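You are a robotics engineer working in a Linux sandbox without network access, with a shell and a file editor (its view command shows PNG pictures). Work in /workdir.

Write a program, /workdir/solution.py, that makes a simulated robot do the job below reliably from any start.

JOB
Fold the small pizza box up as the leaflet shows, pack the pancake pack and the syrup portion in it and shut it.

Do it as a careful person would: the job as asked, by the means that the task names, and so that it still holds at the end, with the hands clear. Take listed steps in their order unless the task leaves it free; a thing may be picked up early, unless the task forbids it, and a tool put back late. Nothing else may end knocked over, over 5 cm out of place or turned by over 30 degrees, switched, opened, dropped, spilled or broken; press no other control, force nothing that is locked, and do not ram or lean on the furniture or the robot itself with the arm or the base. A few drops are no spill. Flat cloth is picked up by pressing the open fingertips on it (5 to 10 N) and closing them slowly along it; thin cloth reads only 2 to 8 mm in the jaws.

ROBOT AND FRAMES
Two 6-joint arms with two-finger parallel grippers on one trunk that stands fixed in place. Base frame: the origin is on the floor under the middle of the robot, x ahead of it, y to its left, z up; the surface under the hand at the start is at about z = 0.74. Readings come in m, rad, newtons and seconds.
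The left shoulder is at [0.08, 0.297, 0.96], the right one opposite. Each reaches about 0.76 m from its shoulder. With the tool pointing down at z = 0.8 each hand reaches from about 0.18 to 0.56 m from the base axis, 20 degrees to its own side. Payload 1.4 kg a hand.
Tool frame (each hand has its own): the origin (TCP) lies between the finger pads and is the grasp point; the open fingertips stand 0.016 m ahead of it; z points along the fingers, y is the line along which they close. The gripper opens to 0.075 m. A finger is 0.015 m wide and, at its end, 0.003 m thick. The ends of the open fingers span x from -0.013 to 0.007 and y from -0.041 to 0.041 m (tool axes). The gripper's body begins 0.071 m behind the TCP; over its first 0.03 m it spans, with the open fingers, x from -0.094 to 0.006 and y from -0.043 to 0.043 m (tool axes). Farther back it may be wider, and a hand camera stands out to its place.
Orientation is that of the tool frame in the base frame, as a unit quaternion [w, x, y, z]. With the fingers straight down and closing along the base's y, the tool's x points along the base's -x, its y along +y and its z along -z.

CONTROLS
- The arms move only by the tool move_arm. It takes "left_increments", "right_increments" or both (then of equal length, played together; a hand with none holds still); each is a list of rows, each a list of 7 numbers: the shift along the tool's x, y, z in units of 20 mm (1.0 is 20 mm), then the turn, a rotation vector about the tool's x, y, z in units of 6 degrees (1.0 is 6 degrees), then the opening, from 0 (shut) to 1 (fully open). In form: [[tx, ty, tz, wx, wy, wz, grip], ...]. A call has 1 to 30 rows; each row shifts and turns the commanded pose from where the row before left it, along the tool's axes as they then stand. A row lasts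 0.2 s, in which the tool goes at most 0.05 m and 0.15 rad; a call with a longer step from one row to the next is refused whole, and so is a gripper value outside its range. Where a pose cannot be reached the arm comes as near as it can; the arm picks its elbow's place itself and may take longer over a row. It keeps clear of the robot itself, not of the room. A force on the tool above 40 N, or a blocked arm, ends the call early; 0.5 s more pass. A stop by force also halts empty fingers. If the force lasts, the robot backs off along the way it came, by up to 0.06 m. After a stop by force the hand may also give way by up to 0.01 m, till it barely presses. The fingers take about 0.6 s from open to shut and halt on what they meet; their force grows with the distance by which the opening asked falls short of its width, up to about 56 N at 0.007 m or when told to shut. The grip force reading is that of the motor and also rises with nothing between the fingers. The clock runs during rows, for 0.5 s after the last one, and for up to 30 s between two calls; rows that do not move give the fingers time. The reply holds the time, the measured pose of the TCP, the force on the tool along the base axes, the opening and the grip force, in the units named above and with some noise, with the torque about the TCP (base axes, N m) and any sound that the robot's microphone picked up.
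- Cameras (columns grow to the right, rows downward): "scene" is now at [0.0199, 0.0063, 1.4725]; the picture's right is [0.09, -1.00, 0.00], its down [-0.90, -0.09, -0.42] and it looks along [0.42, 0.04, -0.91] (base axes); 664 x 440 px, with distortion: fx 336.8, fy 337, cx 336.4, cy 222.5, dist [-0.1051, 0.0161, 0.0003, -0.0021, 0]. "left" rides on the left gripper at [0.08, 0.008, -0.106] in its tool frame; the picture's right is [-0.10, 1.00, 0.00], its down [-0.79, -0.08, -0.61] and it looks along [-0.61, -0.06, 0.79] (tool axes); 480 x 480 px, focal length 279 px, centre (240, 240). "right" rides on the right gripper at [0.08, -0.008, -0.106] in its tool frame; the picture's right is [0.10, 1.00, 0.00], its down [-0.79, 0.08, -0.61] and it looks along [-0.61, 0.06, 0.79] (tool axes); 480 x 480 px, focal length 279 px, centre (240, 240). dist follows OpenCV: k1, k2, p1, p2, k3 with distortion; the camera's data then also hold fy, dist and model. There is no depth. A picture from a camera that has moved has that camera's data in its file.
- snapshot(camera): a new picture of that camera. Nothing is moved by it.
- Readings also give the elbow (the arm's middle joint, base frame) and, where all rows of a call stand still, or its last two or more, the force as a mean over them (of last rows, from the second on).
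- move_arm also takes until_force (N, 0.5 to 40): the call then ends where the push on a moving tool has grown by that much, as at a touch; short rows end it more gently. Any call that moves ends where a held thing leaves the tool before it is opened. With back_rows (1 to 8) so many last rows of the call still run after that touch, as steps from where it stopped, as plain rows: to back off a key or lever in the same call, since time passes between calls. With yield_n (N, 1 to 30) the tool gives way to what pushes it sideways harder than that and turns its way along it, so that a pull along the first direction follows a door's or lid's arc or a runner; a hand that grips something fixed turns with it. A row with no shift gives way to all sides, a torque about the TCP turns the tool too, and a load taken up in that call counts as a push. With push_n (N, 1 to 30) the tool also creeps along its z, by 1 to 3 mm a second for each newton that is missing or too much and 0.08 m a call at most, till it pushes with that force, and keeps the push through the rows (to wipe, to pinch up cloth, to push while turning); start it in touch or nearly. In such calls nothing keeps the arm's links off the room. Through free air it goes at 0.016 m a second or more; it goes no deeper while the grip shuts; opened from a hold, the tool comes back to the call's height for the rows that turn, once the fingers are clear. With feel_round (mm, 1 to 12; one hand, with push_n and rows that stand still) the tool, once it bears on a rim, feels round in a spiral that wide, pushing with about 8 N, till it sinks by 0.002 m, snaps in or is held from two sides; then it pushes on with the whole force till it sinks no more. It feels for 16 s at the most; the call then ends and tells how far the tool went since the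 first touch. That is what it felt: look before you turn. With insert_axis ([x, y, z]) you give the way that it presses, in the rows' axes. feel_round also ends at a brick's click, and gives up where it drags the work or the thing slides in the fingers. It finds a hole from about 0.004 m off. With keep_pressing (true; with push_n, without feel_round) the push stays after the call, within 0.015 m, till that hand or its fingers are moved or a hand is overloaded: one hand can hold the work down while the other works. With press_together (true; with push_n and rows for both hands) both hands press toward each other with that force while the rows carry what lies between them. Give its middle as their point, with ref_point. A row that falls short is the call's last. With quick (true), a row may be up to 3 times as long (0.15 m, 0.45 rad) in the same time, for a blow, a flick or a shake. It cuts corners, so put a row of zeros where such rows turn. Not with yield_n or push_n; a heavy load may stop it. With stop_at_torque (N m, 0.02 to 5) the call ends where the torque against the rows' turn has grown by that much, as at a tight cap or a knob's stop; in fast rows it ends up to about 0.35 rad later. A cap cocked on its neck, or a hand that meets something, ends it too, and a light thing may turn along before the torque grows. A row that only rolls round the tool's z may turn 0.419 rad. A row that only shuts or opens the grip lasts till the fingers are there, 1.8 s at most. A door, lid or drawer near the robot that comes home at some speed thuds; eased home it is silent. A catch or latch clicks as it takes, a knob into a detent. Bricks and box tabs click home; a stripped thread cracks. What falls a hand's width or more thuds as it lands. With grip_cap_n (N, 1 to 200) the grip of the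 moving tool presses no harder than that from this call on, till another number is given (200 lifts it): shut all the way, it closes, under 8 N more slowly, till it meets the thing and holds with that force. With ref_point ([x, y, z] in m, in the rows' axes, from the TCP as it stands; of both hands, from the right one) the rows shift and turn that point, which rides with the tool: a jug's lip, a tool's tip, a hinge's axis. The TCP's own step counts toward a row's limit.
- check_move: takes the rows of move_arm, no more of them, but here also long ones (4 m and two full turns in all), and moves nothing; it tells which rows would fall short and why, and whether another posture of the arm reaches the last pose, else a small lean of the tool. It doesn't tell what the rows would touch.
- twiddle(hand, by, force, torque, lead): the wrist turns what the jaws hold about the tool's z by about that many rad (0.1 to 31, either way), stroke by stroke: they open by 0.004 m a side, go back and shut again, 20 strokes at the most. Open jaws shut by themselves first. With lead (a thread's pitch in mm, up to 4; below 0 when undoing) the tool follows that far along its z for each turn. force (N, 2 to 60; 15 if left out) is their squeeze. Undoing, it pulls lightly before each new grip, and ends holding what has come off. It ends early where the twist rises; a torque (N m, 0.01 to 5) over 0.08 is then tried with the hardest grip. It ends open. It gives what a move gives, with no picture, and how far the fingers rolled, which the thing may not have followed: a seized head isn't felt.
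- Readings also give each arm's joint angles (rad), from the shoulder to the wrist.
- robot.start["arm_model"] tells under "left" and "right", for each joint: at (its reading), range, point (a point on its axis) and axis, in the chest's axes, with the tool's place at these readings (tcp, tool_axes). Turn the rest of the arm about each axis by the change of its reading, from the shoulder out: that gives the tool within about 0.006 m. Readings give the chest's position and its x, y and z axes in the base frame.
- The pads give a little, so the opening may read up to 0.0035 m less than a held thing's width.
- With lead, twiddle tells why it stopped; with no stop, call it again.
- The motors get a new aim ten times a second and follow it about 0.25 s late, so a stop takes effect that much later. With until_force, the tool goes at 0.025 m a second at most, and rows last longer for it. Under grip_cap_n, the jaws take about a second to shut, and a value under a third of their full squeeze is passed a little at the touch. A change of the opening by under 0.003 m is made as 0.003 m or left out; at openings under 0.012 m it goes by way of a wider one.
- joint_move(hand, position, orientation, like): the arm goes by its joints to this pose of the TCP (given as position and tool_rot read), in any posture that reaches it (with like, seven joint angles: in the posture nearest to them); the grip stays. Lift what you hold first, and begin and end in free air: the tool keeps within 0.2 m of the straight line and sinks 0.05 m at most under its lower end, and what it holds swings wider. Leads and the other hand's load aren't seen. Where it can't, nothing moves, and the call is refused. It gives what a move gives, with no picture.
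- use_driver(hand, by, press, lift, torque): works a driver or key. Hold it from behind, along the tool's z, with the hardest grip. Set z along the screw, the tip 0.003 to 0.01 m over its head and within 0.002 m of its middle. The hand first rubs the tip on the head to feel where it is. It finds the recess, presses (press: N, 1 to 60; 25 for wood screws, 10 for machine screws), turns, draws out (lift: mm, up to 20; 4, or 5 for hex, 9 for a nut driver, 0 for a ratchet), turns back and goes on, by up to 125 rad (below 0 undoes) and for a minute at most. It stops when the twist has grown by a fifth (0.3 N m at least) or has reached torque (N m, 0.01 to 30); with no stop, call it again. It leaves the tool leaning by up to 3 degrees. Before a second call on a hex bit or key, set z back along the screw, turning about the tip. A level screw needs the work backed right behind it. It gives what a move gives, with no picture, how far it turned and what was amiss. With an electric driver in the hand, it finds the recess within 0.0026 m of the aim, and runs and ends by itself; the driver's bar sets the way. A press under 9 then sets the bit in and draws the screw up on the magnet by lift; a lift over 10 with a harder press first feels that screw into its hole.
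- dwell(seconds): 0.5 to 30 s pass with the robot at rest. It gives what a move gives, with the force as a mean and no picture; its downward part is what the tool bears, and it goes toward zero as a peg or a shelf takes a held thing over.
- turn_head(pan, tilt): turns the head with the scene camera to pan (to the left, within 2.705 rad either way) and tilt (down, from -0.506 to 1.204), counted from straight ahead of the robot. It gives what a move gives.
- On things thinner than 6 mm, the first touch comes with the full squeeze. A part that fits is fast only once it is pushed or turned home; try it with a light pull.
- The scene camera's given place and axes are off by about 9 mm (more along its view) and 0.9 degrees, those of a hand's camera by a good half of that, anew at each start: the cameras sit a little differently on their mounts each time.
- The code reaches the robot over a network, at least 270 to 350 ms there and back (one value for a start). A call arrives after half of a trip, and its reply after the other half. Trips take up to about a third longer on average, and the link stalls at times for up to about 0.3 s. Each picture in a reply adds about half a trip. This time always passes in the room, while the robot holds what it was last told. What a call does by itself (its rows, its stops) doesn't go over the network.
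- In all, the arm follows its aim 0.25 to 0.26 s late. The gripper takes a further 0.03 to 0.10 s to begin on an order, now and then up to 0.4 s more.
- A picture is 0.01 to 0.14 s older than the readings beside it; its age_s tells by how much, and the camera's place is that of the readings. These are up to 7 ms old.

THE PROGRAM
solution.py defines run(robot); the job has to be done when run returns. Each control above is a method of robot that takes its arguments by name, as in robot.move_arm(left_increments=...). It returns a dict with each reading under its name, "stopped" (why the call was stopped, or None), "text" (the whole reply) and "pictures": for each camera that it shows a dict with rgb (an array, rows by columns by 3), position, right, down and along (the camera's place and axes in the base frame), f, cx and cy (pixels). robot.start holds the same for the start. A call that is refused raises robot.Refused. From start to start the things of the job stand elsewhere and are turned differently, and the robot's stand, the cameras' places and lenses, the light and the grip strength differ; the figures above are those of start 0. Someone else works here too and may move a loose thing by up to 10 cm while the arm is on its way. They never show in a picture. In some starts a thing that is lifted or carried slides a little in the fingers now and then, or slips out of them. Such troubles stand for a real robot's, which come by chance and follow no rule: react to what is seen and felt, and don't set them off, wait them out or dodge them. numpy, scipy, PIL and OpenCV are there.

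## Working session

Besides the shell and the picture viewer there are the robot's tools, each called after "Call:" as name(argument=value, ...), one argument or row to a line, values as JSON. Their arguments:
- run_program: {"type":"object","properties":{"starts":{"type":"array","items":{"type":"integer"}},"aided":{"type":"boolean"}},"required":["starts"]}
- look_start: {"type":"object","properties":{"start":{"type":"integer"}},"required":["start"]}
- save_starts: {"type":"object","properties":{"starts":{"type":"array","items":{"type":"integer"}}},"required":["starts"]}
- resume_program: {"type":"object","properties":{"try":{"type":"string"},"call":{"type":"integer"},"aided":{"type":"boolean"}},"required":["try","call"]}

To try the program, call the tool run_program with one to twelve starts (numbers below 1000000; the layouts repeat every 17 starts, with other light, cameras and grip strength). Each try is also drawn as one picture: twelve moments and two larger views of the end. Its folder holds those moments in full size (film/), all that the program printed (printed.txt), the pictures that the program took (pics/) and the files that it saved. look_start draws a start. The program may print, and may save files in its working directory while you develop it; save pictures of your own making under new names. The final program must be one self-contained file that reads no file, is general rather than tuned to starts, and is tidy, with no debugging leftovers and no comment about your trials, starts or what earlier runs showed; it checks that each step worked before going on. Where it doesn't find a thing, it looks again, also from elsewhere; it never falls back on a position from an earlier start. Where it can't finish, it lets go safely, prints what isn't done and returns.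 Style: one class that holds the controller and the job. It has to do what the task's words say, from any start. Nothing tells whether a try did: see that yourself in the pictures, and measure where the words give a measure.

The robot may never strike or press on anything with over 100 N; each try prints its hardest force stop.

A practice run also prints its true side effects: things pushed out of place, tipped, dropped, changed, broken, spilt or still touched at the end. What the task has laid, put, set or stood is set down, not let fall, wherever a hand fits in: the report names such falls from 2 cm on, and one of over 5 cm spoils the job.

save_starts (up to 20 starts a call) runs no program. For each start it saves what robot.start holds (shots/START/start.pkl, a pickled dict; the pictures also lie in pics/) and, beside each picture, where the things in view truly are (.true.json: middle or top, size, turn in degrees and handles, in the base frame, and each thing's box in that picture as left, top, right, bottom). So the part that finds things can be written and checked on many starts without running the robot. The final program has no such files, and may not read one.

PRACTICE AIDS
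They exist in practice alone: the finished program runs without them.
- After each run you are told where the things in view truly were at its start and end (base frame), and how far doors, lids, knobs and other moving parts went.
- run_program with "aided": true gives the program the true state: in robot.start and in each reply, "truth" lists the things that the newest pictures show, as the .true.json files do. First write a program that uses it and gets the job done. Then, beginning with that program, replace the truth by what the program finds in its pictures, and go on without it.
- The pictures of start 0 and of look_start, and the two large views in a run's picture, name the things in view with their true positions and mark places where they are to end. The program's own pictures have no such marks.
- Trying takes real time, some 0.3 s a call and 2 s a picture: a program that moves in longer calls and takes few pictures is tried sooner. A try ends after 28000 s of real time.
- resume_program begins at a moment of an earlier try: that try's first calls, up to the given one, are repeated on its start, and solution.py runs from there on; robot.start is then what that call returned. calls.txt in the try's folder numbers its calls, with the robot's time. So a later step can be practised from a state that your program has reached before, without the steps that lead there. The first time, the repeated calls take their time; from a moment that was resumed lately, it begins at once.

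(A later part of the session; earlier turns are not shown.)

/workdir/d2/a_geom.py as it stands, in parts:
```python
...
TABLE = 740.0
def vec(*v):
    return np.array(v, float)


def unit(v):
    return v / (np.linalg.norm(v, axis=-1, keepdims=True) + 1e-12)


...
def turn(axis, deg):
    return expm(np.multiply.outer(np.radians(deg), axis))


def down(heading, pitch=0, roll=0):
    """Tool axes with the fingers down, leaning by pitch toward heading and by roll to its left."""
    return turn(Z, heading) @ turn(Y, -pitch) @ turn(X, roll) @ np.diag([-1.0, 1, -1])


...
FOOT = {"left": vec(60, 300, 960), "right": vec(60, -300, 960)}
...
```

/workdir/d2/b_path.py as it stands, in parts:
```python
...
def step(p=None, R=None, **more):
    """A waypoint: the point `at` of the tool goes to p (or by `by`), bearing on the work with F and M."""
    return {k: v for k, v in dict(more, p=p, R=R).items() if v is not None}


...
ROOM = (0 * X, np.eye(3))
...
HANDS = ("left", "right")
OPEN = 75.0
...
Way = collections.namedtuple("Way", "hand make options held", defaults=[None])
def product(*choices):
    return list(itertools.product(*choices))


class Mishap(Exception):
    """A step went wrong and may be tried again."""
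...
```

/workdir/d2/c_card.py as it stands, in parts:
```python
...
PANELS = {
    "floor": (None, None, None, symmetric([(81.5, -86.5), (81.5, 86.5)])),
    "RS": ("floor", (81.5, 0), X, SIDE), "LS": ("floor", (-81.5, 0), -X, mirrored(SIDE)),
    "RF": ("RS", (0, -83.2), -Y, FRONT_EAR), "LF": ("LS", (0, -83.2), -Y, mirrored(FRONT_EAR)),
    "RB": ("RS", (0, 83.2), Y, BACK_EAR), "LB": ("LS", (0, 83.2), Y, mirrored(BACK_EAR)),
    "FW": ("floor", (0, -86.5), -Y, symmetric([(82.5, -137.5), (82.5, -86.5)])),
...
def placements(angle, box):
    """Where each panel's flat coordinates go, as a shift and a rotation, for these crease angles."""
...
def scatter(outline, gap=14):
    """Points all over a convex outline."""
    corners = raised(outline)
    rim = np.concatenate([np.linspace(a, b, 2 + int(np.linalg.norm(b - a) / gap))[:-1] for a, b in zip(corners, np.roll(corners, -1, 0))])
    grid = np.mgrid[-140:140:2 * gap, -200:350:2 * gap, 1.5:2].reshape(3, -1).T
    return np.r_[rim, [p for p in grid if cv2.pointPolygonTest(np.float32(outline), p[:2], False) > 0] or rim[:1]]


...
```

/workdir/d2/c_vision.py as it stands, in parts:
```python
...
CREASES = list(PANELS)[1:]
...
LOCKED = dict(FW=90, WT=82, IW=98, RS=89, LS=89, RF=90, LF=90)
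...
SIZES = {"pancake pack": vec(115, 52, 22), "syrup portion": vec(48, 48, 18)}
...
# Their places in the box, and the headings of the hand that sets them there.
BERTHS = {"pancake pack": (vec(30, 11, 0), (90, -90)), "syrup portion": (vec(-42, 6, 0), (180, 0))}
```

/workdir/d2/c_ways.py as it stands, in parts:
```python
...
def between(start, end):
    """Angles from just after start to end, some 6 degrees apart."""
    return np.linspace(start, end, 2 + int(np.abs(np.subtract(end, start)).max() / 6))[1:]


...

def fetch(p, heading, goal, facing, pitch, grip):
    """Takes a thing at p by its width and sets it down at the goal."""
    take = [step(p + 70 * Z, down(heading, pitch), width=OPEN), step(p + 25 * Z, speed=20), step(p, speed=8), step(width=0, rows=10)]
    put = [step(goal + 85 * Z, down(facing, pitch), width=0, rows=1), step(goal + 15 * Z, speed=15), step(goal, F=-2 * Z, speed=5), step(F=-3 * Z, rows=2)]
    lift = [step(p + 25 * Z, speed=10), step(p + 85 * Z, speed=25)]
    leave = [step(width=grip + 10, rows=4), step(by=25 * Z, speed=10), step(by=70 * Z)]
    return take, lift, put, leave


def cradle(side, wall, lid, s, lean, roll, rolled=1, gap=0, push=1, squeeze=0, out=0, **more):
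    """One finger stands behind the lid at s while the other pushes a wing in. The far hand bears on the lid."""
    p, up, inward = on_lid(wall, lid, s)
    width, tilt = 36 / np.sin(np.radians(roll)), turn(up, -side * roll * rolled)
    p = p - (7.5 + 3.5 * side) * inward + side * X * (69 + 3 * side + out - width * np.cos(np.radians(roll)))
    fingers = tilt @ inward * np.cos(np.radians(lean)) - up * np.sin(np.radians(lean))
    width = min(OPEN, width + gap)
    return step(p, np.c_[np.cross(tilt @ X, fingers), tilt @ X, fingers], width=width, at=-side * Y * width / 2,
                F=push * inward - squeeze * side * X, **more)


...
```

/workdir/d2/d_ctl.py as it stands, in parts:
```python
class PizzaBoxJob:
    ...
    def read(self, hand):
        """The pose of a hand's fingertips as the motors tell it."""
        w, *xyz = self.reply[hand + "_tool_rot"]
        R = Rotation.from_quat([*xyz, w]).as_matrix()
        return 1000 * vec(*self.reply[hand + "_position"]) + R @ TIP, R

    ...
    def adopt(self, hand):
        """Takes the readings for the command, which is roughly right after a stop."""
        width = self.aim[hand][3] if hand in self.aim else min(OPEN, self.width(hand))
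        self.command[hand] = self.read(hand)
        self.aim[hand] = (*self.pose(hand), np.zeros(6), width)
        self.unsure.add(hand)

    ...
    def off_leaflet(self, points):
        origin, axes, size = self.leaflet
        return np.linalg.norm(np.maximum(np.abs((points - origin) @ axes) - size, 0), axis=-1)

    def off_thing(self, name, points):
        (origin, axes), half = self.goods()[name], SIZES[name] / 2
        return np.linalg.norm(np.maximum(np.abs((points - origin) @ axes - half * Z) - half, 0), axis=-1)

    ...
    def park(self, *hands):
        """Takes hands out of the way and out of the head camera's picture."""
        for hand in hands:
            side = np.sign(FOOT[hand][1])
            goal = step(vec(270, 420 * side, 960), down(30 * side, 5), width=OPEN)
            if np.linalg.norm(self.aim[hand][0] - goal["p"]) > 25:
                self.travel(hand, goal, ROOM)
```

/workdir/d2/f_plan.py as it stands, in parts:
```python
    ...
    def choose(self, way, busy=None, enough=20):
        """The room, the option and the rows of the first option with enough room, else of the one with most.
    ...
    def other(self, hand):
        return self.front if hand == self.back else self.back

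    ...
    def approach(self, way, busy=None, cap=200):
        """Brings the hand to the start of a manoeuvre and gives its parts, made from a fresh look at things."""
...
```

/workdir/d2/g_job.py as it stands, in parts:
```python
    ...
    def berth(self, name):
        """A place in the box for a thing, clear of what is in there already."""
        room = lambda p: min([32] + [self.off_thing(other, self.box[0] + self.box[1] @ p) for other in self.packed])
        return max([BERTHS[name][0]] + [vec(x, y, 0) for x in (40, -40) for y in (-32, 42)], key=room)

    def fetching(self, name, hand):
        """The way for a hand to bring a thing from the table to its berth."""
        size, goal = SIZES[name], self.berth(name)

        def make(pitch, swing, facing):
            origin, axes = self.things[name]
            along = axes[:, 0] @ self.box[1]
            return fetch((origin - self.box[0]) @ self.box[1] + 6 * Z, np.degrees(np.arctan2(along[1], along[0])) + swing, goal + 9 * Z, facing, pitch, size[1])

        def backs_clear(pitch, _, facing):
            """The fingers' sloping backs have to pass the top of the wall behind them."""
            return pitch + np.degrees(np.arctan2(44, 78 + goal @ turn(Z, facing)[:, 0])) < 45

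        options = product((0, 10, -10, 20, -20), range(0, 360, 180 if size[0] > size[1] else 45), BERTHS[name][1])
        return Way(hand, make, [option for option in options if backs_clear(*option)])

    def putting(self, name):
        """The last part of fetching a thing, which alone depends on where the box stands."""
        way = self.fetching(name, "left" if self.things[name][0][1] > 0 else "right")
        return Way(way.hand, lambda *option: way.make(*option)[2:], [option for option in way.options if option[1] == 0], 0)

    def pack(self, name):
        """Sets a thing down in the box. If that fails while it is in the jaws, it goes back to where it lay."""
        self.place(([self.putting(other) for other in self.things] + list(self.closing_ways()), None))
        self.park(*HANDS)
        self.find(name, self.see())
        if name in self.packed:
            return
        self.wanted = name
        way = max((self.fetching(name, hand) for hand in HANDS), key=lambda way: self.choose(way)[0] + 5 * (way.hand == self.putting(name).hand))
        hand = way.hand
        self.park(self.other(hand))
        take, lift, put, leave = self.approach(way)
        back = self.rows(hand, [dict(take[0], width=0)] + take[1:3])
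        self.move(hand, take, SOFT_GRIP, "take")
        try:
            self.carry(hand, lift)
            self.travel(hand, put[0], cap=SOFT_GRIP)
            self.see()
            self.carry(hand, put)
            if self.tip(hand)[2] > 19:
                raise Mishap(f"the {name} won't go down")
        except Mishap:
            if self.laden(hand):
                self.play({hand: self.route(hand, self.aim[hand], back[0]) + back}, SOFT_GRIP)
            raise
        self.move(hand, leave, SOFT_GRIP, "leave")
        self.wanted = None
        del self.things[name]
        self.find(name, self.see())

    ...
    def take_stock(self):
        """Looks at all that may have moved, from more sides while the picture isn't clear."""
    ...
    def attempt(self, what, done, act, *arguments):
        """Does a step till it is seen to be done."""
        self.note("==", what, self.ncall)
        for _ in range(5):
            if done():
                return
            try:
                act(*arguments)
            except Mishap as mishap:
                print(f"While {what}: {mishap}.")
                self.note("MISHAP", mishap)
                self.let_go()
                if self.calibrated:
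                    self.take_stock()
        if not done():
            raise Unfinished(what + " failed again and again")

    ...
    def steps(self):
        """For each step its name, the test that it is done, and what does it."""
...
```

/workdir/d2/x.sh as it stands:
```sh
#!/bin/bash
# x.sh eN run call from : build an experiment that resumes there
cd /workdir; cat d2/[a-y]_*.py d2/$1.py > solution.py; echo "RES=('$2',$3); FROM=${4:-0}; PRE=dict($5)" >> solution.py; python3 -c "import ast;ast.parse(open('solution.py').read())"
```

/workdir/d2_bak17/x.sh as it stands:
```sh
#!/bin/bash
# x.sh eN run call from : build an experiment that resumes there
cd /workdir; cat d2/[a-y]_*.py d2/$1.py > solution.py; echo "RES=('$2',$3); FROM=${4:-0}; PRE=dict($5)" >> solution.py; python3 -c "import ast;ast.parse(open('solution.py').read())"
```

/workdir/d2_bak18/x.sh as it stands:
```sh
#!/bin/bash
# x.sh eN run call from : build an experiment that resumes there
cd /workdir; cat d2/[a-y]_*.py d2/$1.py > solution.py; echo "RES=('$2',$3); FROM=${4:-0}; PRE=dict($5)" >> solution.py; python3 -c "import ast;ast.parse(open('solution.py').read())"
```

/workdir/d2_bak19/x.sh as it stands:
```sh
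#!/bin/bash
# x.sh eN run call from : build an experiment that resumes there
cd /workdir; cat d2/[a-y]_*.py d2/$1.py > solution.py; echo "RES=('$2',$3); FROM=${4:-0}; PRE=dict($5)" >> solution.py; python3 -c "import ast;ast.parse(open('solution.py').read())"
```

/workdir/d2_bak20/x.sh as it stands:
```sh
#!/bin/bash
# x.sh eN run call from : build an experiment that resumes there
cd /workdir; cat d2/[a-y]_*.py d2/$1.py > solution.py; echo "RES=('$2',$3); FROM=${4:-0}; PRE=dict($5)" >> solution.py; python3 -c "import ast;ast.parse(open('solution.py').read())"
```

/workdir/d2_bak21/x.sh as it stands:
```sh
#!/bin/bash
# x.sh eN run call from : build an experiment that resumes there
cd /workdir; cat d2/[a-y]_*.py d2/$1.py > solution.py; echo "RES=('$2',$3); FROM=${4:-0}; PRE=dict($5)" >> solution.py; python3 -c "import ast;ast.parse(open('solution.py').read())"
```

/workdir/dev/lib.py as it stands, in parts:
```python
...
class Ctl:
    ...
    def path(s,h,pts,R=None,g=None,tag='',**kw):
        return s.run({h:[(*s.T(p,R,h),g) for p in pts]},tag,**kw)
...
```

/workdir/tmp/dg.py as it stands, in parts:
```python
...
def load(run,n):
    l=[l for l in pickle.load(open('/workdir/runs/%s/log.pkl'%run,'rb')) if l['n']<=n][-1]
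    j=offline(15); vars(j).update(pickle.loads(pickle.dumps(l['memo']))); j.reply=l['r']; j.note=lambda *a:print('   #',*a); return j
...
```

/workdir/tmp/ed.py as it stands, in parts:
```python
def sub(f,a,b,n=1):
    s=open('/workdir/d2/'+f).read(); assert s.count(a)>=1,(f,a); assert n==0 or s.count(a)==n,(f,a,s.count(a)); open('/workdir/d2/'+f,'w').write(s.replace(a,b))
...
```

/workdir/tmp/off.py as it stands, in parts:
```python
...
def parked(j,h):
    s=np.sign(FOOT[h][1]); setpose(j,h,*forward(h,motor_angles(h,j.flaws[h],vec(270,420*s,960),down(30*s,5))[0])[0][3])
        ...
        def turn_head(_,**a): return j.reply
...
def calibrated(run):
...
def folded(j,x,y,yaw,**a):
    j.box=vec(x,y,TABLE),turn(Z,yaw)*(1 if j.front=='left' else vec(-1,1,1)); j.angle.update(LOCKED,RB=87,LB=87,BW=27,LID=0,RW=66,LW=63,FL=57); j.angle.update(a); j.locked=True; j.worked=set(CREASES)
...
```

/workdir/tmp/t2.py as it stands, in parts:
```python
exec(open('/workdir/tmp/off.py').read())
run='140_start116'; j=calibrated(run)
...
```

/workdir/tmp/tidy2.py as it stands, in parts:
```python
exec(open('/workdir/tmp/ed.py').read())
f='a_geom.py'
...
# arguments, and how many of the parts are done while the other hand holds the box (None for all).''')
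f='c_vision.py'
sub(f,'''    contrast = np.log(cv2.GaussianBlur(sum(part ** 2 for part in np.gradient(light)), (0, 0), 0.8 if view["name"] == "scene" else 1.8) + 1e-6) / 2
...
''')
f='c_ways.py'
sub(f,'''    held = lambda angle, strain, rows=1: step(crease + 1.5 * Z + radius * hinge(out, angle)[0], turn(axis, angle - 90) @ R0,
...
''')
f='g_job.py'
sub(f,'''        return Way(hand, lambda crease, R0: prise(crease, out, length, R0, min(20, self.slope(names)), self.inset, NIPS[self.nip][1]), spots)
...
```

View /workdir/tmp/o116.png

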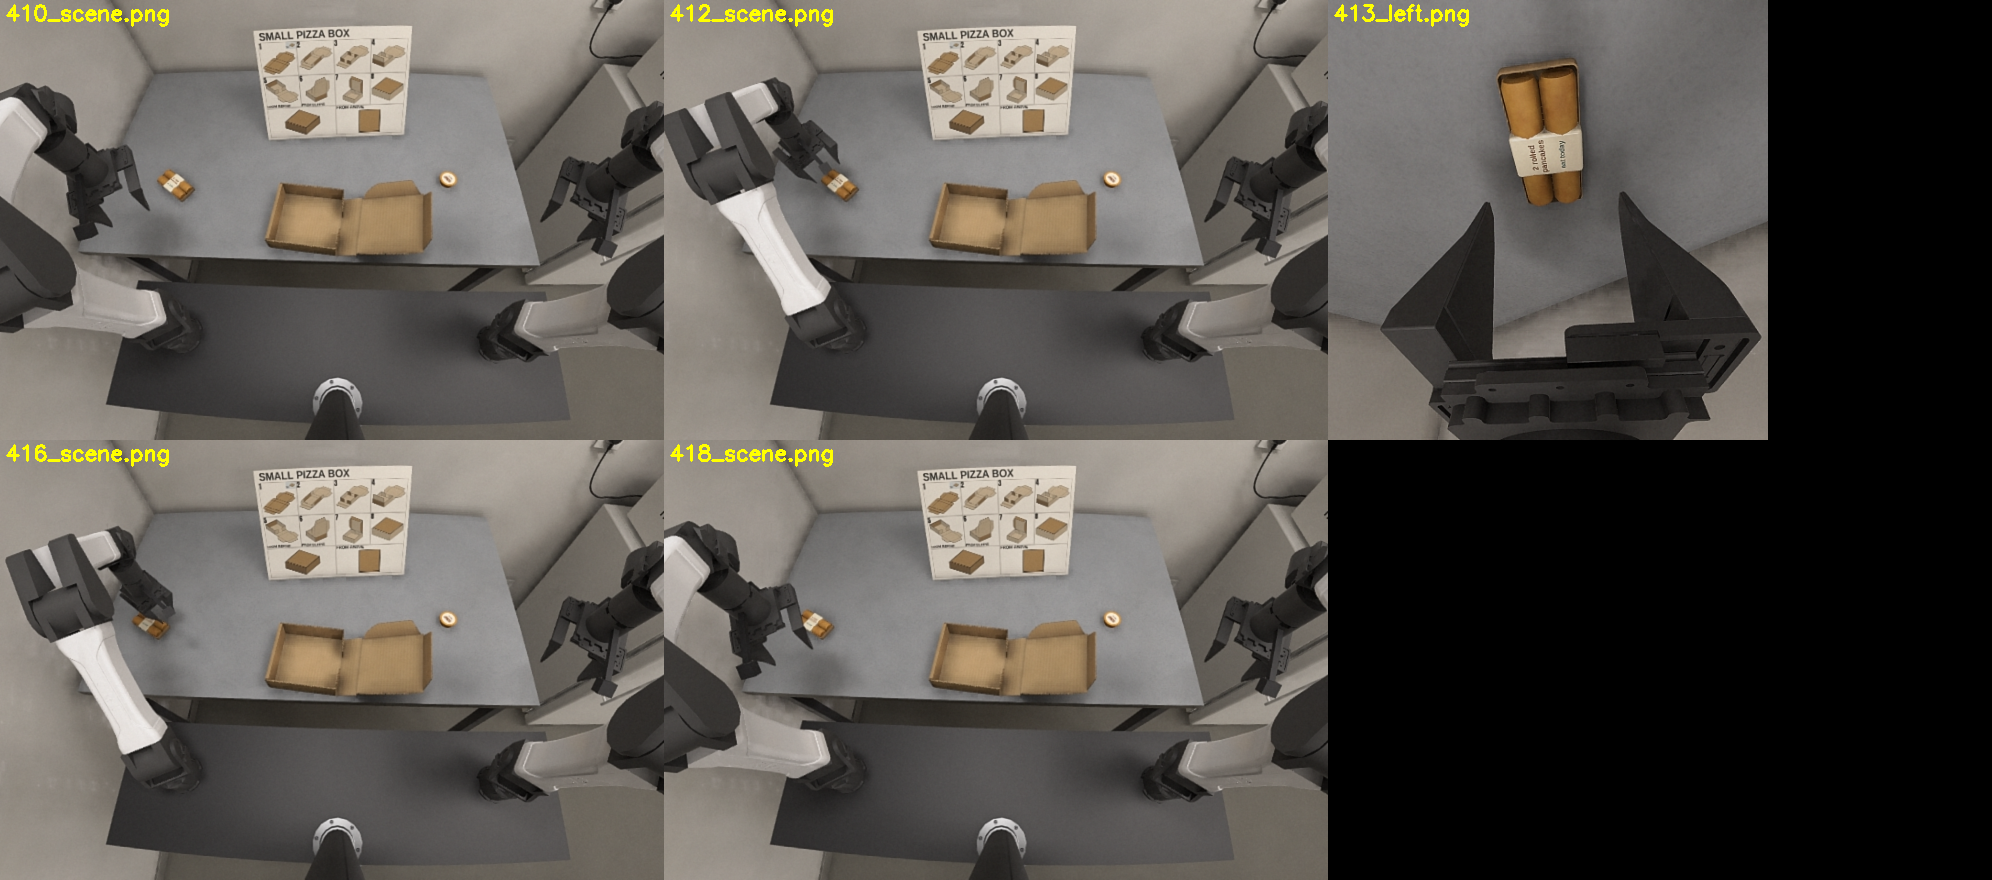

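```bash
cd /workdir && cp -r d2 d2_bak22 && cat tmp/ed.py && cat d2/c_card.py | sed -n 1,53p && python3 - <<'E'
import json
for n in (410,412,413,416,418,419,421,441,442,444,445):
    import glob
    f=glob.glob('/workdir/runs/140_start116/pics/%03d_*.json'%n)[0]; d=json.load(open(f)); print(n,{k:d[k] for k in d if 'time' in k})
E
sed -n 385,399p runs/140_start116/calls.txt
```

```text
def sub(f,a,b,n=1):
    s=open('/workdir/d2/'+f).read(); assert s.count(a)>=1,(f,a); assert n==0 or s.count(a)==n,(f,a,s.count(a)); open('/workdir/d2/'+f,'w').write(s.replace(a,b))
def between(f,a,b,new):
    s=open('/workdir/d2/'+f).read(); i=s.index(a); k=s.index(b,i+1) if b else len(s); open('/workdir/d2/'+f,'w').write(s[:i]+new+s[k:])

# ---- The blank. Its frame has x toward the right side, y toward the lid and z up from the table.
def mirrored(points):
    return [(-x, y) for x, y in reversed(points)]


def symmetric(points):
    return points + mirrored(points)


SIDE = [(81.5, -83.2), (132.1, -83.2), (132.1, 83.2), (81.5, 83.2)]
BACK_EAR = [(84.5, 83.2), (130.2, 83.2), (130.2, 123), (120, 142), (84.5, 142)]
FRONT_EAR = [(x, -y) for x, y in reversed(BACK_EAR)]
WING = [(77.2, 144), (88, 147.5), (98, 155), (109, 170), (119.5, 192), (119.5, 277), (77.2, 293)]
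# For each panel: the one it hangs on, a point of its crease, the way it points when flat, and its outline.
PANELS = {
    "floor": (None, None, None, symmetric([(81.5, -86.5), (81.5, 86.5)])),
    "RS": ("floor", (81.5, 0), X, SIDE), "LS": ("floor", (-81.5, 0), -X, mirrored(SIDE)),
    "RF": ("RS", (0, -83.2), -Y, FRONT_EAR), "LF": ("LS", (0, -83.2), -Y, mirrored(FRONT_EAR)),
    "RB": ("RS", (0, 83.2), Y, BACK_EAR), "LB": ("LS", (0, 83.2), Y, mirrored(BACK_EAR)),
    "FW": ("floor", (0, -86.5), -Y, symmetric([(82.5, -137.5), (82.5, -86.5)])),
    "WT": ("FW", (0, -137.5), -Y, symmetric([(78.5, -144.4), (78.5, -137.5)])),
    "IW": ("WT", (0, -144.4), -Y, symmetric([(27, -192.4), (28, -195.4), (60, -195.4), (61.5, -192.4), (75.5, -192.4), (78.5, -144.4)])),
    "BW": ("floor", (0, 86.5), Y, symmetric([(81.5, 86.5), (81.5, 137.6)])),
    "LID": ("BW", (0, 137.6), Y, symmetric([(77.2, 137.6), (77.2, 300.7)])),
    "RW": ("LID", (77.2, 0), X, WING), "LW": ("LID", (-77.2, 0), -X, mirrored(WING)),
    "FL": ("LID", (0, 300.7), Y, symmetric([(71, 300.7), (60, 343)]))}


def placements(angle, box):
    """Where each panel's flat coordinates go, as a shift and a rotation, for these crease angles."""
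    placed = {"floor": box}
    for name, (parent, point, out, _) in PANELS.items():
        if parent:
            (t, R), p, Q = placed[parent], vec(*point, 1.5), turn(np.cross(out, Z), angle[name])
            placed[name] = t + R @ (p - Q @ p), R @ Q
    return placed


def raised(outline):
    """An outline's corners in the middle of the card's thickness."""
    return np.c_[outline, np.full(len(outline), 1.5)]


def scatter(outline, gap=14):
    """Points all over a convex outline."""
    corners = raised(outline)
    rim = np.concatenate([np.linspace(a, b, 2 + int(np.linalg.norm(b - a) / gap))[:-1] for a, b in zip(corners, np.roll(corners, -1, 0))])
    grid = np.mgrid[-140:140:2 * gap, -200:350:2 * gap, 1.5:2].reshape(3, -1).T
    return np.r_[rim, [p for p in grid if cv2.pointPolygonTest(np.float32(outline), p[:2], False) > 0] or rim[:1]]


CARD = {name: scatter(panel[3]) for name, panel in PANELS.items()}
410 {}
412 {}
413 {}
416 {}
418 {}
419 {}
421 {}
441 {}
442 {}
444 {}
445 {}
385 973.5 s move_arm
386 973.8 s snapshot
387 978.4 s move_arm
388 978.7 s snapshot
389 979.3 s snapshot
390 989.3 s move_arm
391 992.2 s move_arm
392 992.5 s snapshot
393 997.0 s move_arm
394 997.4 s snapshot
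395 1001.7 s snapshot
396 1006.6 s move_arm
397 1006.9 s snapshot
398 1007.5 s snapshot
399 1012.7 s move_arm
```

```bash
cd /workdir && python3 - <<'E'
import glob,os
ps=sorted(glob.glob('runs/140_start116/pics/*.png'))[3:]
cs=[l.split() for l in open('runs/140_start116/calls.txt') if 'snapshot' in l]
print(len(ps),len(cs))
for p,c in list(zip(ps,cs))[-42:]: print(os.path.basename(p),c[0],end=' | ')
E
exec 2>&1; python3 - <<'E'
exec(open('/workdir/tmp/ed.py').read())
between('c_ways.py','def fetch(','def cradle(','''def fetch(p, heading, goal, facing, grip, *lean):
    """Takes a thing at p by its width and sets it down at the goal."""
    take = [step(p + 70 * Z, down(heading, *lean), width=OPEN), step(p + 25 * Z, speed=20), step(p, speed=8), step(width=0, rows=10)]
    put = [step(goal + 85 * Z, down(facing, *lean), width=0, rows=1), step(goal + 15 * Z, speed=15), step(goal, F=-2 * Z, speed=5), step(F=-3 * Z, rows=2)]
    lift = [step(p + 25 * Z, speed=10), step(p + 85 * Z, speed=25)]
    leave = [step(width=grip + 10, rows=4), step(by=25 * Z, speed=10), step(by=70 * Z)]
    return take, lift, put, leave


''')
between('g_job.py','    def fetching(','        def backs_clear','''    def lying(self, name):
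        """The place and the heading, in the box's frame, of a thing on the table."""
        origin, axes = self.things[name]
        along = axes[:, 0] @ self.box[1]
        return (origin - self.box[0]) @ self.box[1], np.degrees(np.arctan2(along[1], along[0]))

    def fetching(self, name, hand):
        """The way for a hand to bring a thing from the table to its berth."""
        size, goal = SIZES[name], self.berth(name)

        def make(pitch, swing, facing):
            p, heading = self.lying(name)
            return fetch(p + 6 * Z, heading + swing, goal + 9 * Z, facing, size[1], pitch)

''')
sub('g_job.py','''        options = product((0, 10, -10, 20, -20), range(0, 360, 180 if size[0] > size[1] else 45), BERTHS[name][1])
        return Way(hand, make, [option for option in options if backs_clear(*option)])
''','''        options = product((0, 10, -10, 20, -20), grip_swings(name), BERTHS[name][1])
        return Way(hand, make, [option for option in options if backs_clear(*option)])

    def drawing_in(self, name, hand):
        """The way for a hand, leaning far out, to bring a thing to a free place nearer by."""
        foot = vec(*FOOT[hand][:2], TABLE)
        outward = unit(self.things[name][0] - foot)
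        others = [lambda p, other=other: self.off_thing(other, p) for other in self.things if other != name]
        others += [self.off_leaflet, lambda p: np.linalg.norm(self.card(self.box) - p, axis=1).min()]
        places = [foot + reach * turn(Z, swing) @ outward for swing, reach in product((0, 12, -12, 25, -25), (410, 360))]
        goal = max(places, key=lambda p: min(120, *[distance(p) for distance in others]))

        def make(roll, pitch, swing):
            (p, heading), height = self.lying(name), (6 + abs(roll) / 2) * Z
            return fetch(p + height, heading + swing, (goal - self.box[0]) @ self.box[1] + height, heading + swing, SIZES[name][1], pitch, roll)

        return Way(hand, make, product((0, 7, -7, 13, -13), (10, 20, 30, 40, -10, -25), grip_swings(name)))
''')
sub('c_vision.py','BERTHS = {','BERTHS = {')
s=open('/workdir/d2/c_vision.py').read(); print(s[-900:])
E
grep -n "placements(self.angle" d2/*.py
```

```text
228 228
396_right.png 372 | 401_scene.png 377 | 402_left.png 378 | 403_right.png 379 | 406_scene.png 382 | 407_left.png 383 | 410_scene.png 386 | 412_scene.png 388 | 413_left.png 389 | 416_scene.png 392 | 418_scene.png 394 | 419_scene.png 395 | 421_scene.png 397 | 422_left.png 398 | 425_scene.png 401 | 426_right.png 402 | 429_scene.png 405 | 430_left.png 406 | 433_scene.png 409 | 434_right.png 410 | 437_scene.png 413 | 438_left.png 414 | 441_scene.png 417 | 442_left.png 418 | 444_scene.png 420 | 445_left.png 421 | 448_scene.png 424 | 450_scene.png 426 | 451_scene.png 427 | 453_scene.png 429 | 454_left.png 430 | 457_scene.png 433 | 458_right.png 434 | 461_scene.png 437 | 462_left.png 438 | 465_scene.png 441 | 466_right.png 442 | 468_scene.png 444 | 469_scene.png 445 | 470_scene.png 446 | 471_scene.png 447 | 472_scene.png 448 | ject(view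, feet + points @ axes.swapaxes(1, 2)))
        score = np.nan_to_num(np.clip(at(light, inner) - at(light, outer), -0.2, 0.2)).mean(1) / 0.2
        score += np.nan_to_num(np.minimum(at(drawings, face), 0.1)).mean(1) * 5
        best = poses[score.argmax()]
    axes = turn(Z, best[2]) @ lean
    return vec(*best[:2], TABLE) + axes @ vec(15, 0, length / 2), axes, vec(15, half, length / 2)


# The things to pack: their sizes, and points on their skins.
SIZES = {"pancake pack": vec(115, 52, 22), "syrup portion": vec(48, 48, 18)}
SKINS = {"pancake pack": (CUBE + Z) * (56, 25, 10),
         "syrup portion": np.concatenate([turn(Z, np.arange(0, 360, 30)) @ point for point in (vec(24, 0, 18), vec(20, 0, 0))])}
# Their places in the box, and the headings of the hand that sets them there.
BERTHS = {"pancake pack": (vec(30, 11, 0), (90, -90)), "syrup portion": (vec(-42, 6, 0), (180, 0))}

d2/d_ctl.py:170:        card = np.concatenate([t + CARD[name] @ Q.T for name, (t, Q) in placements(self.angle, self.box).items()])
d2/f_plan.py:67:        card = np.concatenate([t + CARD[name] @ Q.T for name, (t, Q) in placements(self.angle, ROOM).items()])
```

```bash
cd /workdir && python3 - <<'E'
exec(open('/workdir/tmp/ed.py').read())
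sub('c_card.py','CARD = {name: scatter(panel[3]) for name, panel in PANELS.items()}','''def card_points(angle, box):
    return np.concatenate([t + CARD[name] @ Q.T for name, (t, Q) in placements(angle, box).items()])


CARD = {name: scatter(panel[3]) for name, panel in PANELS.items()}''')
sub('d_ctl.py','card = np.concatenate([t + CARD[name] @ Q.T for name, (t, Q) in placements(self.angle, self.box).items()])','card = card_points(self.angle, self.box)')
sub('f_plan.py','card = np.concatenate([t + CARD[name] @ Q.T for name, (t, Q) in placements(self.angle, ROOM).items()])','card = card_points(self.angle, ROOM)')
sub('c_vision.py','''# Their places in the box,''','''# The angles to their length at which they can be taken.
SWINGS = {"pancake pack": (0, 180), "syrup portion": range(0, 360, 45)}
# Their places in the box,''')
sub('g_job.py','grip_swings(name)','SWINGS[name]',2)
between('g_job.py','    def drawing_in(','    def putting(','''    def drawing_in(self, name, hand):
        """The way for a hand, leaning far out, to bring a thing to a free place nearer by."""
        foot, card = vec(*FOOT[hand][:2], TABLE), card_points(self.angle, self.box)
        outward = unit(self.things[name][0] - foot)

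        def room(p):
            others = [self.off_thing(other, p) for other in self.things if other != name]
            return min(120, np.linalg.norm(card - p, axis=1).min(), self.off_leaflet(p), *others)

        places = [foot + reach * turn(Z, swing) @ outward for swing, reach in product((0, 12, -12, 25, -25), (410, 360))]
        goal = max(places, key=room)

        def make(roll, pitch, swing):
            (p, heading), height = self.lying(name), (6 + abs(roll) / 2) * Z
            there = (goal - self.box[0]) @ self.box[1]
            return fetch(p + height, heading + swing, there + height, heading + swing, SIZES[name][1], pitch, roll)

        return Way(hand, make, product((0, 7, -7, 13, -13), (10, 20, 30, 40, -10, -25), SWINGS[name]))

    def too_far(self, name, way, least):
        """Whether a thing lies far out and leaves a hand less than this much room to bring it in a given way."""
        return np.hypot(*(self.things[name][0] - FOOT[way.hand])[:2]) > 470 and self.choose(way)[0] < least

''')
sub('g_job.py','''        hand = way.hand
        self.park(self.other(hand))
        take, lift, put, leave = self.approach(way)
''','''        if self.too_far(name, way, 15):
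            way = self.drawing_in(name, self.putting(name).hand)
        hand = way.hand
        self.park(self.other(hand))
        take, lift, put, leave = self.approach(way)
        if self.too_far(name, way, 5):
            raise Mishap(f"the {name} is out of reach")
''')
sub('g_job.py','''        """Sets a thing down in the box. If that fails while it is in the jaws, it goes back to where it lay."""''','''        """Sets a thing down in the box, or first nearer by. If that fails, the jaws take it back to where it lay."""''')
sub('g_job.py','''        for _ in range(5):
            if done():''','''        for _ in range(7):
            if done():''')
E
cat > tmp/t3.py <<'E'
exec(open('/workdir/tmp/off.py').read())
import sys,time
run='140_start116'; j=calibrated(run)
folded(j,370,95,174); N=list(SIZES)[int(sys.argv[1])]; j.wanted=N; H=HANDS[int(sys.argv[1])]; sg=1 if H=='left' else -1
for h in HANDS: parked(j,h)
print(j.leaflet[0],j.leaflet[2])
for b in (0,30):
  for r in (460,490,520,550,580,610):
    s='b%d r%d'%(b,r)
    for rel in ((0,30,60,90,-60,-30) if sg>0 else (0,20)):
        p=vec(*FOOT[H][:2],TABLE)+r*turn(Z,b*sg)[:,0]; j.things[N]=p,turn(Z,b*sg+rel); way=j.fetching(N,H); d=j.choose(way)[0]
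        s+=' | %3d'%d
        if j.too_far(N,way,15): t=time.time(); rm,o,_=j.choose(j.drawing_in(N,H)); s+=' >%3d %-14s'%(rm,str(o).replace(' ',''))
        else: s+=' '*20
    print(s)
E
python3 tmp/t3.py 0 & python3 tmp/t3.py 1 > tmp/o3; wait; cat tmp/o3
```

```text
[758.  43. 866.] [ 15. 210. 148.]
b0 r460 |  33                     |  33                     |  33                     |  33                     |  33                     |  33                    
b0 r490 |  31                     |  28                     |  24                     |   6 > 32 (7,10,180)     |  19                     |  28                    
b0 r520 | -56 > 33 (0,20,0)       | -56 > 33 (0,20,0)       |  22                     | -55 > 25 (7,10,180)     |  16                     | -55 > 33 (0,20,0)      
b0 r550 | -143 > 33 (0,30,0)       | -68 > 30 (0,30,0)       |  20                     | -143 > 25 (13,10,180)    |  14 > 24 (0,40,0)       | -74 > 33 (0,30,0)      
b0 r580 | -159 > 21 (0,30,0)       | -69 > 18 (-13,30,0)     | -53 > 18 (-13,30,0)     | -230 >-61 (13,10,180)    | -52 > 27 (7,40,0)       | -75 > 24 (0,40,0)      
b0 r610 | -159 > 12 (-13,40,0)     | -70 >  5 (-13,40,0)     | -139 > -2 (-13,40,0)     | -318 >-149 (13,10,180)    | -139 > 28 (13,40,0)      | -76 > 20 (0,40,0)      
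b30 r460 |  33                     |  33                     |  33                     |  34                     |  33                     |  33                    
b30 r490 |  33                     |  32                     |  22                     |  10 > 32 (7,10,180)     |  24                     |  33                    
b30 r520 | -46 > 33 (0,20,0)       | -47 > 33 (0,20,0)       |  24                     | -46 > 30 (7,10,180)     |  13 > 21 (0,20,0)       | -46 > 33 (0,20,0)      
b30 r550 | -134 > 33 (0,30,0)       | -66 > 33 (0,30,0)       |  23                     | -133 > 31 (13,10,180)    |  12 > 24 (0,40,0)       | -77 > 33 (0,30,0)      
b30 r580 | -156 > 33 (0,30,0)       | -67 > 24 (0,40,0)       | -49 > 27 (-7,40,0)      | -221 >-51 (13,20,180)    | -37 > 27 (7,40,0)       | -77 > 24 (0,40,0)      
b30 r610 | -157 > 24 (0,40,0)       | -68 > 24 (0,40,0)       | -135 > 28 (-13,40,0)     | -309 >-138 (13,20,180)    | -124 > 28 (13,40,0)      | -78 > 24 (0,40,0)      
[758.  43. 866.] [ 15. 210. 148.]
b0 r460 |  33                     |  33                    
b0 r490 |  33                     |  33                    
b0 r520 |  33                     |  33                    
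b0 r550 |  33                     |  33                    
b0 r580 |  -3 > 33 (0,30,0)       |  -1 > 33 (0,30,0)      
b0 r610 | -20 > 33 (0,30,0)       | -78 > 29 (0,30,0)      
b30 r460 |  33                     |  33                    
b30 r490 |  33                     |  33                    
b30 r520 |  33                     |  33                    
b30 r550 |  33                     |  33                    
b30 r580 |  -7 > 33 (0,30,0)       |  -1 > 33 (0,30,0)      
b30 r610 | -18 > 33 (0,30,0)       | -87 > 23 (0,30,0)      
```

```bash
cd /workdir && cat > d2/e6.py <<'E'
def experiment(j):
    vars(j).update({k:v for k,v in pickle.load(open('/workdir/tmp/cal_%s.pkl'%RES[0],'rb')).items() if k not in ('tr','T','fresh')})
    j.ncall=RES[1]; j.reply=j.robot.turn_head(pan=0.05,tilt=1.12)
    for h in HANDS: j.adopt(h)
    j.box=vec(370,95,TABLE),turn(Z,174); j.angle.update(LOCKED,RB=87,LB=87,BW=27,LID=0,RW=66,LW=63,FL=57); j.locked=True; j.worked=set(CREASES)
    j.gauge=ROOM; j.take_stock()
    if PRE:
        real=j.drawing_in
        j.drawing_in=lambda *a: real(*a)._replace(options=[PRE['o']])
    for s in j.steps()[11:FROM]: out('t',time.time()%10000); j.attempt(*s)
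E
d2/x.sh e6 140_start116 393 14
```

```text
(no output)
```

Call:
resume_program(
  try="140_start116",
  call=393,
  aided=true,
)

```text
start 116: the program ran to its end; ended at 1334 s after 129 calls; force stops 0; side effects: none; picture: runs/142_start116/film.png
truly, at the start (base frame, m): small pizza box middle [0.474, 0.093, 0.741], turned 173.0 degrees; pancake pack middle [0.472, 0.487, 0.751], turned -125.0 degrees; small pizza box inside top [0.474, 0.091, 0.743], turned 173.0 degrees; syrup portion middle [0.507, -0.298, 0.749], turned 35.0 degrees; small pizza box right front ear middle [0.382, 0.218, 0.741], turned to -0.0 degrees (shut 90.0, open 0.0); small pizza box right side middle [0.368, 0.106, 0.741], turned to -0.0 degrees (shut 90.0, open 0.0); small pizza box front wall middle [0.488, 0.204, 0.741], turned to -0.0 degrees (shut 90.0, open 0.0); small pizza box wall top middle [0.492, 0.233, 0.741], turned to -0.0 degrees (shut 90.0, open 0.0); small pizza box inner wall middle [0.496, 0.261, 0.741], turned to -0.0 degrees (shut 90.0, open 0.0); small pizza box right back ear middle [0.354, -0.004, 0.741], turned to 0.0 degrees (shut 90.0, open 0.0); small pizza box lid flap middle [0.433, -0.226, 0.741], turned to 0.0 degrees (shut 90.0, open 0.0); small pizza box left front ear middle [0.594, 0.191, 0.741], turned to -0.0 degrees (shut 90.0, open 0.0); small pizza box back wall middle [0.46, -0.019, 0.741], turned to -0.0 degrees (shut 90.0, open 0.0); small pizza box left side middle [0.58, 0.079, 0.741], turned to -0.0 degrees (shut 90.0, open 0.0); small pizza box right lid wing middle [0.35, -0.116, 0.741], turned to 0.0 degrees (shut 90.0, open 0.0); small pizza box lid middle [0.446, -0.125, 0.741], turned to 0.0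 degrees (shut 90.0, open 0.0)
truly, at the end (base frame, m): small pizza box lid flap middle [0.381, 0.188, 0.772], turned to 86.6 degrees (shut 90.0, open 0.0); small pizza box right lid wing middle [0.291, 0.123, 0.773], turned to 87.8 degrees (shut 90.0, open 0.0); small pizza box lid middle [0.366, 0.106, 0.793], turned to 91.9 degrees (shut 90.0, open 0.0); small pizza box left lid wing middle [0.444, 0.096, 0.773], turned to 87.8 degrees (shut 90.0, open 0.0)
truly, parts that move: small pizza box right front ear turns from 90 (shut) to 0 (open) degrees: -0 at the start, -4.4 to 93.4 on the way, 89.6 at the end; small pizza box right side turns from 90 (shut) to 0 (open) degrees: -0 at the start, -0 to 138.6 on the way, 89.2 at the end; small pizza box front wall turns from 90 (shut) to 0 (open) degrees: -0 at the start, -0.6 to 90.6 on the way, 89.5 at the end; small pizza box wall top turns from 90 (shut) to 0 (open) degrees: -0 at the start, -0.2 to 83.8 on the way, 80.1 at the end; small pizza box inner wall turns from 90 (shut) to 0 (open) degrees: -0 at the start, -0 to 123.9 on the way, 100.3 at the end; small pizza box right back ear turns from 90 (shut) to 0 (open) degrees: 0 at the start, -4.5 to 146.2 on the way, 89.3 at the end; small pizza box lid flap turns from 90 (shut) to 0 (open) degrees: 0 at the start, -24.1 to 111.4 on the way, 86.6 at the end; small pizza box left front ear turns from 90 (shut) to 0 (open) degrees: -0 at the start, -3.3 to 112.6 on the way, 89.6 at the end
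```

```bash
cd /workdir; cut -c1-210 runs/142_start116/out.txt | head -70
```

```text
   see[395] box[365 90] y174 RS89 LS89 RF90 LF90 FW90 WT80 IW99 RW66 LW63 FL57 sh0.99 ERR  d[-8 -7] y0.2 pan70
t 5727.0658049583435
  # == packing the pancake pack 395
   see[396] box[365 90] y174 RS89 LS89 RF90 LF90 FW90 WT80 IW99 RW66 LW63 FL57 sh0.99 ERR  d[-8 -7] y0.2 pan70
  # found pan [-61 -489 0] sT0.52 sB0.13 sT0.26 sB0.27 lT0.23 lB0.19 sT0.51 sB0.24 rT0.23 rB0.19 sT0.26 sB0.26 lT0.24 lB0.18 sT0.51 sB0.24 rT0.20 rB0.15 sT0.46 sB0.14 lT0.34 lB0.16 sT0.42 sB0.14 lT0.64 lB0.00 e
   see[424] box[365 90] y174 RS89 LS89 RF90 LF90 RB87 LB85 FW90 WT80 IW99 BW24 RW66 LW63 FL57 sh0.99 ERR RW+5 d[-8 -7] y0.2
take[425] l[-57 -482 6] e[1 -1 0] F[0 0 -1] w52/5 | box[365 90] y174 RS89 LS89 RF90 LF90 RB87 LB85 FW90 WT80 IW99 BW24 RW66 LW63 FL57  
carry[426] l[-56 -479 83] e[2 1 -8] F[2 1 2] w52/5 | box[365 90] y174 RS89 LS89 RF90 LF90 RB87 LB85 FW90 WT80 IW99 BW24 RW66 LW63 FL57  
   see[429] box[365 90] y174 RS89 LS89 RF90 LF90 RB87 LB85 FW90 WT80 IW99 BW24 RW66 LW63 FL57 sh0.98 ERR RW+5 LW-5 d[-8 -7] y0.2 pan94
carry[430] l[16 -425 6] e[3 4 0] F[0 0 -3] w52/5 | box[365 90] y174 RS89 LS89 RF90 LF90 RB87 LB85 FW90 WT80 IW99 BW24 RW66 LW63 FL57  
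leave[431] l[13 -428 99] e[-1 0 -2] F[0 0 0] w62/0 | box[365 90] y174 RS89 LS89 RF90 LF90 RB87 LB85 FW90 WT80 IW99 BW24 RW66 LW63 FL57  
   see[432] box[365 90] y174 RS89 LS89 RF90 LF90 RB87 LB85 FW90 WT80 IW99 BW24 RW66 LW63 FL57 sh0.99 ERR RW+5 LW-5 d[-8 -7] y0.2
  # found pan [17 -425 0] sT0.55 sB0.13 err6
   see[434] box[365 90] y174 RS89 LS89 RF90 LF90 RB87 LB85 FW90 WT80 IW99 BW24 RW66 LW63 FL57 sh0.99 ERR RW+5 LW-5 d[-8 -7] y0.2
  # found pan [16 -425 0] sT0.64 sB0.13 err6
   see[437] box[365 90] y174 RS89 LS89 RF90 LF90 RB87 LB85 FW90 WT80 IW99 BW24 RW66 LW63 FL57 sh0.99 ERR RW+5 LW-5 d[-8 -7] y0.2
take[438] l[19 -420 6] e[-1 1 0] F[1 0 0] w52/6 | box[365 90] y174 RS89 LS89 RF90 LF90 RB87 LB85 FW90 WT80 IW99 BW24 RW66 LW63 FL57  
carry[439] l[22 -419 87] e[2 1 -4] F[-1 -1 1] w52/6 | box[365 90] y174 RS89 LS89 RF90 LF90 RB87 LB85 FW90 WT80 IW99 BW24 RW66 LW63 FL57  
   see[442] box[365 90] y174 RS89 LS89 RF90 LF90 RB87 LB85 FW90 WT80 IW99 BW24 RW66 LW63 FL57 sh0.98 ERR RW+5 d[-9 -5] y0.1 pan443
carry[443] l[29 13 11] e[-1 2 2] F[-2 1 -4] w52/6 | box[365 90] y174 RS89 LS89 RF90 LF90 RB87 LB85 FW90 WT80 IW99 BW24 RW66 LW63 FL57  
leave[444] l[30 12 102] e[0 1 -2] F[-1 0 1] w62/0 | box[365 90] y174 RS89 LS89 RF90 LF90 RB87 LB85 FW90 WT80 IW99 BW24 RW66 LW63 FL57  
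   see[446] box[365 90] y174 RS89 LS89 RF90 LF90 RB87 LB85 FW90 WT80 IW99 BW24 RW66 LW63 FL57 sh0.94 ERR  d[-9 -6] y0.1
  # inbox pan [32 22 0] sT0.26 sB0.49 lT0.18 lB0.81 err8
t 5856.5425934791565
  # == packing the syrup portion 446
   see[448] box[365 90] y174 RS89 LS89 RF90 LF90 RB87 LB85 FW90 WT80 IW99 BW24 RW66 LW63 FL57 sh0.99 ERR  d[-8 -7] y0.2
  # found syr [-180 372 0] sT0.68 sB0.22 err10
   see[451] box[365 90] y174 RS89 LS89 RF90 LF90 RB87 LB85 FW90 WT80 IW99 BW24 RW66 LW63 FL57 sh0.99 ERR RW+5 d[-8 -7] y0.1
take[452] r[-183 371 7] e[-1 0 1] F[0 -1 -1] w48/5 | box[365 90] y174 RS89 LS89 RF90 LF90 RB87 LB85 FW90 WT80 IW99 BW24 RW66 LW63 FL57  
carry[453] r[-179 371 87] e[2 0 -4] F[0 0 1] w48/5 | box[365 90] y174 RS89 LS89 RF90 LF90 RB87 LB85 FW90 WT80 IW99 BW24 RW66 LW63 FL57  
   see[456] box[365 90] y174 RS89 LS89 RF90 LF90 RB87 LB85 FW90 WT80 IW99 BW24 RW66 LW63 FL57 sh0.99 ERR RW+6 LW-5 d[-9 -6] y0.1 syr391
carry[457] r[-38 9 10] e[4 3 1] F[-1 -1 -3] w48/4 | box[365 90] y174 RS89 LS89 RF90 LF90 RB87 LB85 FW90 WT80 IW99 BW24 RW66 LW63 FL57  
leave[458] r[-40 7 102] e[2 1 -2] F[1 3 1] w58/0 | box[365 90] y174 RS89 LS89 RF90 LF90 RB87 LB85 FW90 WT80 IW99 BW24 RW66 LW63 FL57  
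   see[460] box[365 90] y174 RS89 LS89 RF90 LF90 RB87 LB85 FW90 WT80 IW99 BW24 RW66 LW63 FL57 sh0.96 ERR RW+6 LW-5 d[-9 -7] y0.1
  # inbox syr [-43 7 0] sT0.30 sB0.40 rT0.28 rB0.85 err14
t 5896.937638759613
  # == shutting the lid 460
   see[464] box[365 90] y174 RS89 LS89 RF90 LF90 RB87 LB85 FW90 WT80 IW99 BW24 RW66 LW63 FL57 sh0.99 ERR RW+6 d[-8 -7] y0.1
take[465] l[0 -82 31] e[0 1 1] F[1 -1 -1] w9/30 | box[365 91] y174 RS89 LS89 RF90 LF90 RB87 LB85 FW90 WT80 IW100 BW24 RW66 LW63 FL57  
  # choose -9
  # route 3 27
  tight {'r joints': 2, 'r table': -2}
   see[469] box[365 91] y174 RS89 LS89 RF90 LF90 RB87 LB85 FW90 WT80 IW100 BW24 RW66 LW63 FL57 sh0.94 ERR RW+5 d[-8 -8] y-0.3
  tight {'r table': 1}
rise[472] r[-62 34 171] e[-2 -1 0] F[-3 -2 1] w74/1 | box[365 91] y174 RS89 LS89 RF90 LF90 RB87 LB89 FW90 WT80 IW100 BW88 LID21 RW66 LW65 FL57  
   see[476] box[365 91] y174 RS89 LS89 RF90 LF90 RB87 LB89 FW90 WT79 IW100 BW88 LID21 RW66 LW64 FL57 sh0.99 ERR  d[-8 -5] y-0.1
   see[480] box[365 92] y174 RS89 LS89 RF90 LF90 RB89 LB89 FW90 WT79 IW100 BW88 LID21 RW66 LW64 FL57 sh1.00 ERR  d[-8 -5] y0.0
near[481] l[68 42 171] e[0 3 0] F[0 -2 0] w75/0 | box[365 92] y174 RS89 LS89 RF90 LF90 RB89 LB89 FW90 WT79 IW100 BW88 LID21 RW66 LW64 FL57  
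wings[482] r[-36 35 171] e[-2 1 1] F[3 -2 1] w75/2 l[56 42 173] e[2 2 1] F[-4 0 -2] w51/2 | box[365 92] y175 RS89 LS89 RF90 LF90 RB89 LB89 FW90 WT79 IW100 BW88 LID24 RW108 LW112 FL57  
wings[483] r[-29 -24 127] e[4 -3 5] F[1 -1 -1] w75/1 l[47 -18 133] e[-7 -1 5] F[-3 -2 0] w51/1 | box[364 96] y174 RS89 LS89 RF90 LF90 RB90 LB89 FW90 WT79 IW100 BW90 LID46 RW118 LW111 FL55  
wings[484] r[-25 -41 92] e[9 -4 2] F[3 1 -1] w75/1 l[50 -40 96] e[-4 -6 0] F[-2 -1 0] w51/1 | box[359 98] y172 RS89 LS89 RF90 LF90 RB90 LB89 FW90 WT79 IW100 BW90 LID63 RW115 LW111 FL55  
wings[485] r[-80 -18 118] e[-1 2 -5] F[-2 1 1] w74/0 l[82 -18 137] e[-1 0 -1] F[0 0 0] w75/0 | box[365 99] y171 RS89 LS89 RF90 LF90 RB90 LB89 FW90 WT79 IW100 BW90 LID75 RW87 LW87 FL55  
   see[488] box[365 99] y171 RS89 LS89 RF90 LF90 RB90 LB89 FW90 WT79 IW100 BW90 LID75 RW87 LW87 FL55 sh0.97 ERR  d[-8 -4] y0.0
   see[492] box[365 99] y171 RS89 LS89 RF90 LF90 RB90 LB89 FW90 WT79 IW100 BW90 LID75 RW87 LW87 FL55 sh0.99 ERR  d[-8 -4] y0.1
reopen[494] l[0 -112 126] e[0 1 0] F[-1 -1 1] w75/0 | box[365 99] y171 RS89 LS89 RF90 LF90 RB90 LB89 FW90 WT79 IW100 BW86 LID65 RW87 LW87 FL54  
   see[496] box[365 99] y171 RS89 LS89 RF90 LF90 RB89 LB89 FW90 WT79 IW100 BW86 LID65 RW87 LW87 FL54 sh0.98 ERR  d[-8 -3] y-0.2
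   see[500] box[365 99] y171 RS89 LS89 RF90 LF90 RB89 LB89 FW90 WT79 IW100 BW86 LID65 RW87 LW87 FL54 sh0.99 ERR  d[-7 -6] y-0.1
stop[501] r[-1 96 29] e[-1 1 1] F[-1 -2 0] w74/0 | box[365 100] y170 RS89 LS89 RF90 LF90 RB89 LB89 FW90 WT79 IW100 BW86 LID65 RW87 LW87 FL54  
   see[505] box[365 100] y170 RS89 LS89 RF90 LF90 RB89 LB89 FW90 WT79 IW100 BW86 LID64 RW87 LW87 FL54 sh0.97 ERR  d[-7 -7] y0.8
lip[506] l[0 -58 126] e[0 1 3] F[-1 0 0] w75/0 | box[365 100] y170 RS89 LS89 RF90 LF90 RB89 LB89 FW90 WT79 IW100 BW86 LID64 RW87 LW87 FL54  
shut[507] r[-1 88 32] e[-1 -5 4] F[-1 -3 0] w74/0 l[1 -43 58] e[1 2 0] F[-1 3 0] w60/1 | box[366 105] y170 RS89 LS89 RF90 LF90 RB89 LB89 FW90 WT79 IW100 BW90 LID84 RW88 LW87 FL111  
shut[508] r[0 93 30] e[0 0 2] F[-1 0 -1] w74/0 l[-1 -45 69] e[-1 11 8] F[-1 1 -7] w75/1 r[4 0 0] | box[368 115] y170 t3 z0.746 RS89 LS89 RF90 LF90 RB89 LB89 FW90 WT79 IW100 BW87 LID86 RW88 LW87 FL103  
shut[509] r[1 135 86] e[1 2 -2] F[0 0 1] w74/0 l[1 -52 107] e[1 4 -3] F[-2 1 0] w75/0 | box[368 115] y170 RS89 LS89 RF90 LF90 RB89 LB89 FW90 WT79 IW100 BW86 LID80 RW87 LW87 FL92  
   see[512] box[368 115] y170 RS89 LS89 RF90 LF90 RB89 LB89 FW90 WT79 IW100 BW86 LID80 RW87 LW87 FL92 sh0.94 ERR  d[-8 -4] y0.1 MOVED12
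   see[516] box[368 115] y170 RS89 LS89 RF90 LF90 RB89 LB89 FW90 WT79 IW100 BW86 LID80 RW87 LW87 FL92 sh0.98 ERR  d[-8 -4] y-0.1
press[517] l[-2 -76 55] e[-2 -2 -1] F[-1 0 -10] | box[368 113] y170 RS89 LS89 RF90 LF90 RB89 LB89 FW90 WT79 IW100 BW88 LID92 RW88 LW88 FL88  
press[518] l[-2 -76 54] e[-2 -2 -2] F[0 0 -19] | box[368 113] y170 RS89 LS89 RF90 LF90 RB89 LB89 FW90 WT80 IW100 BW88 LID92 RW88 LW88 FL87  
   see[521] box[368 113] y170 RS89 LS89 RF90 LF90 RB89 LB89 FW90 WT80 IW100 BW88 LID92 RW88 LW88 FL87 sh0.99 ERR  d[-9 -5] y0.3
END robot 1330 s, real 354 s, cpu 72 s, calls 521
```

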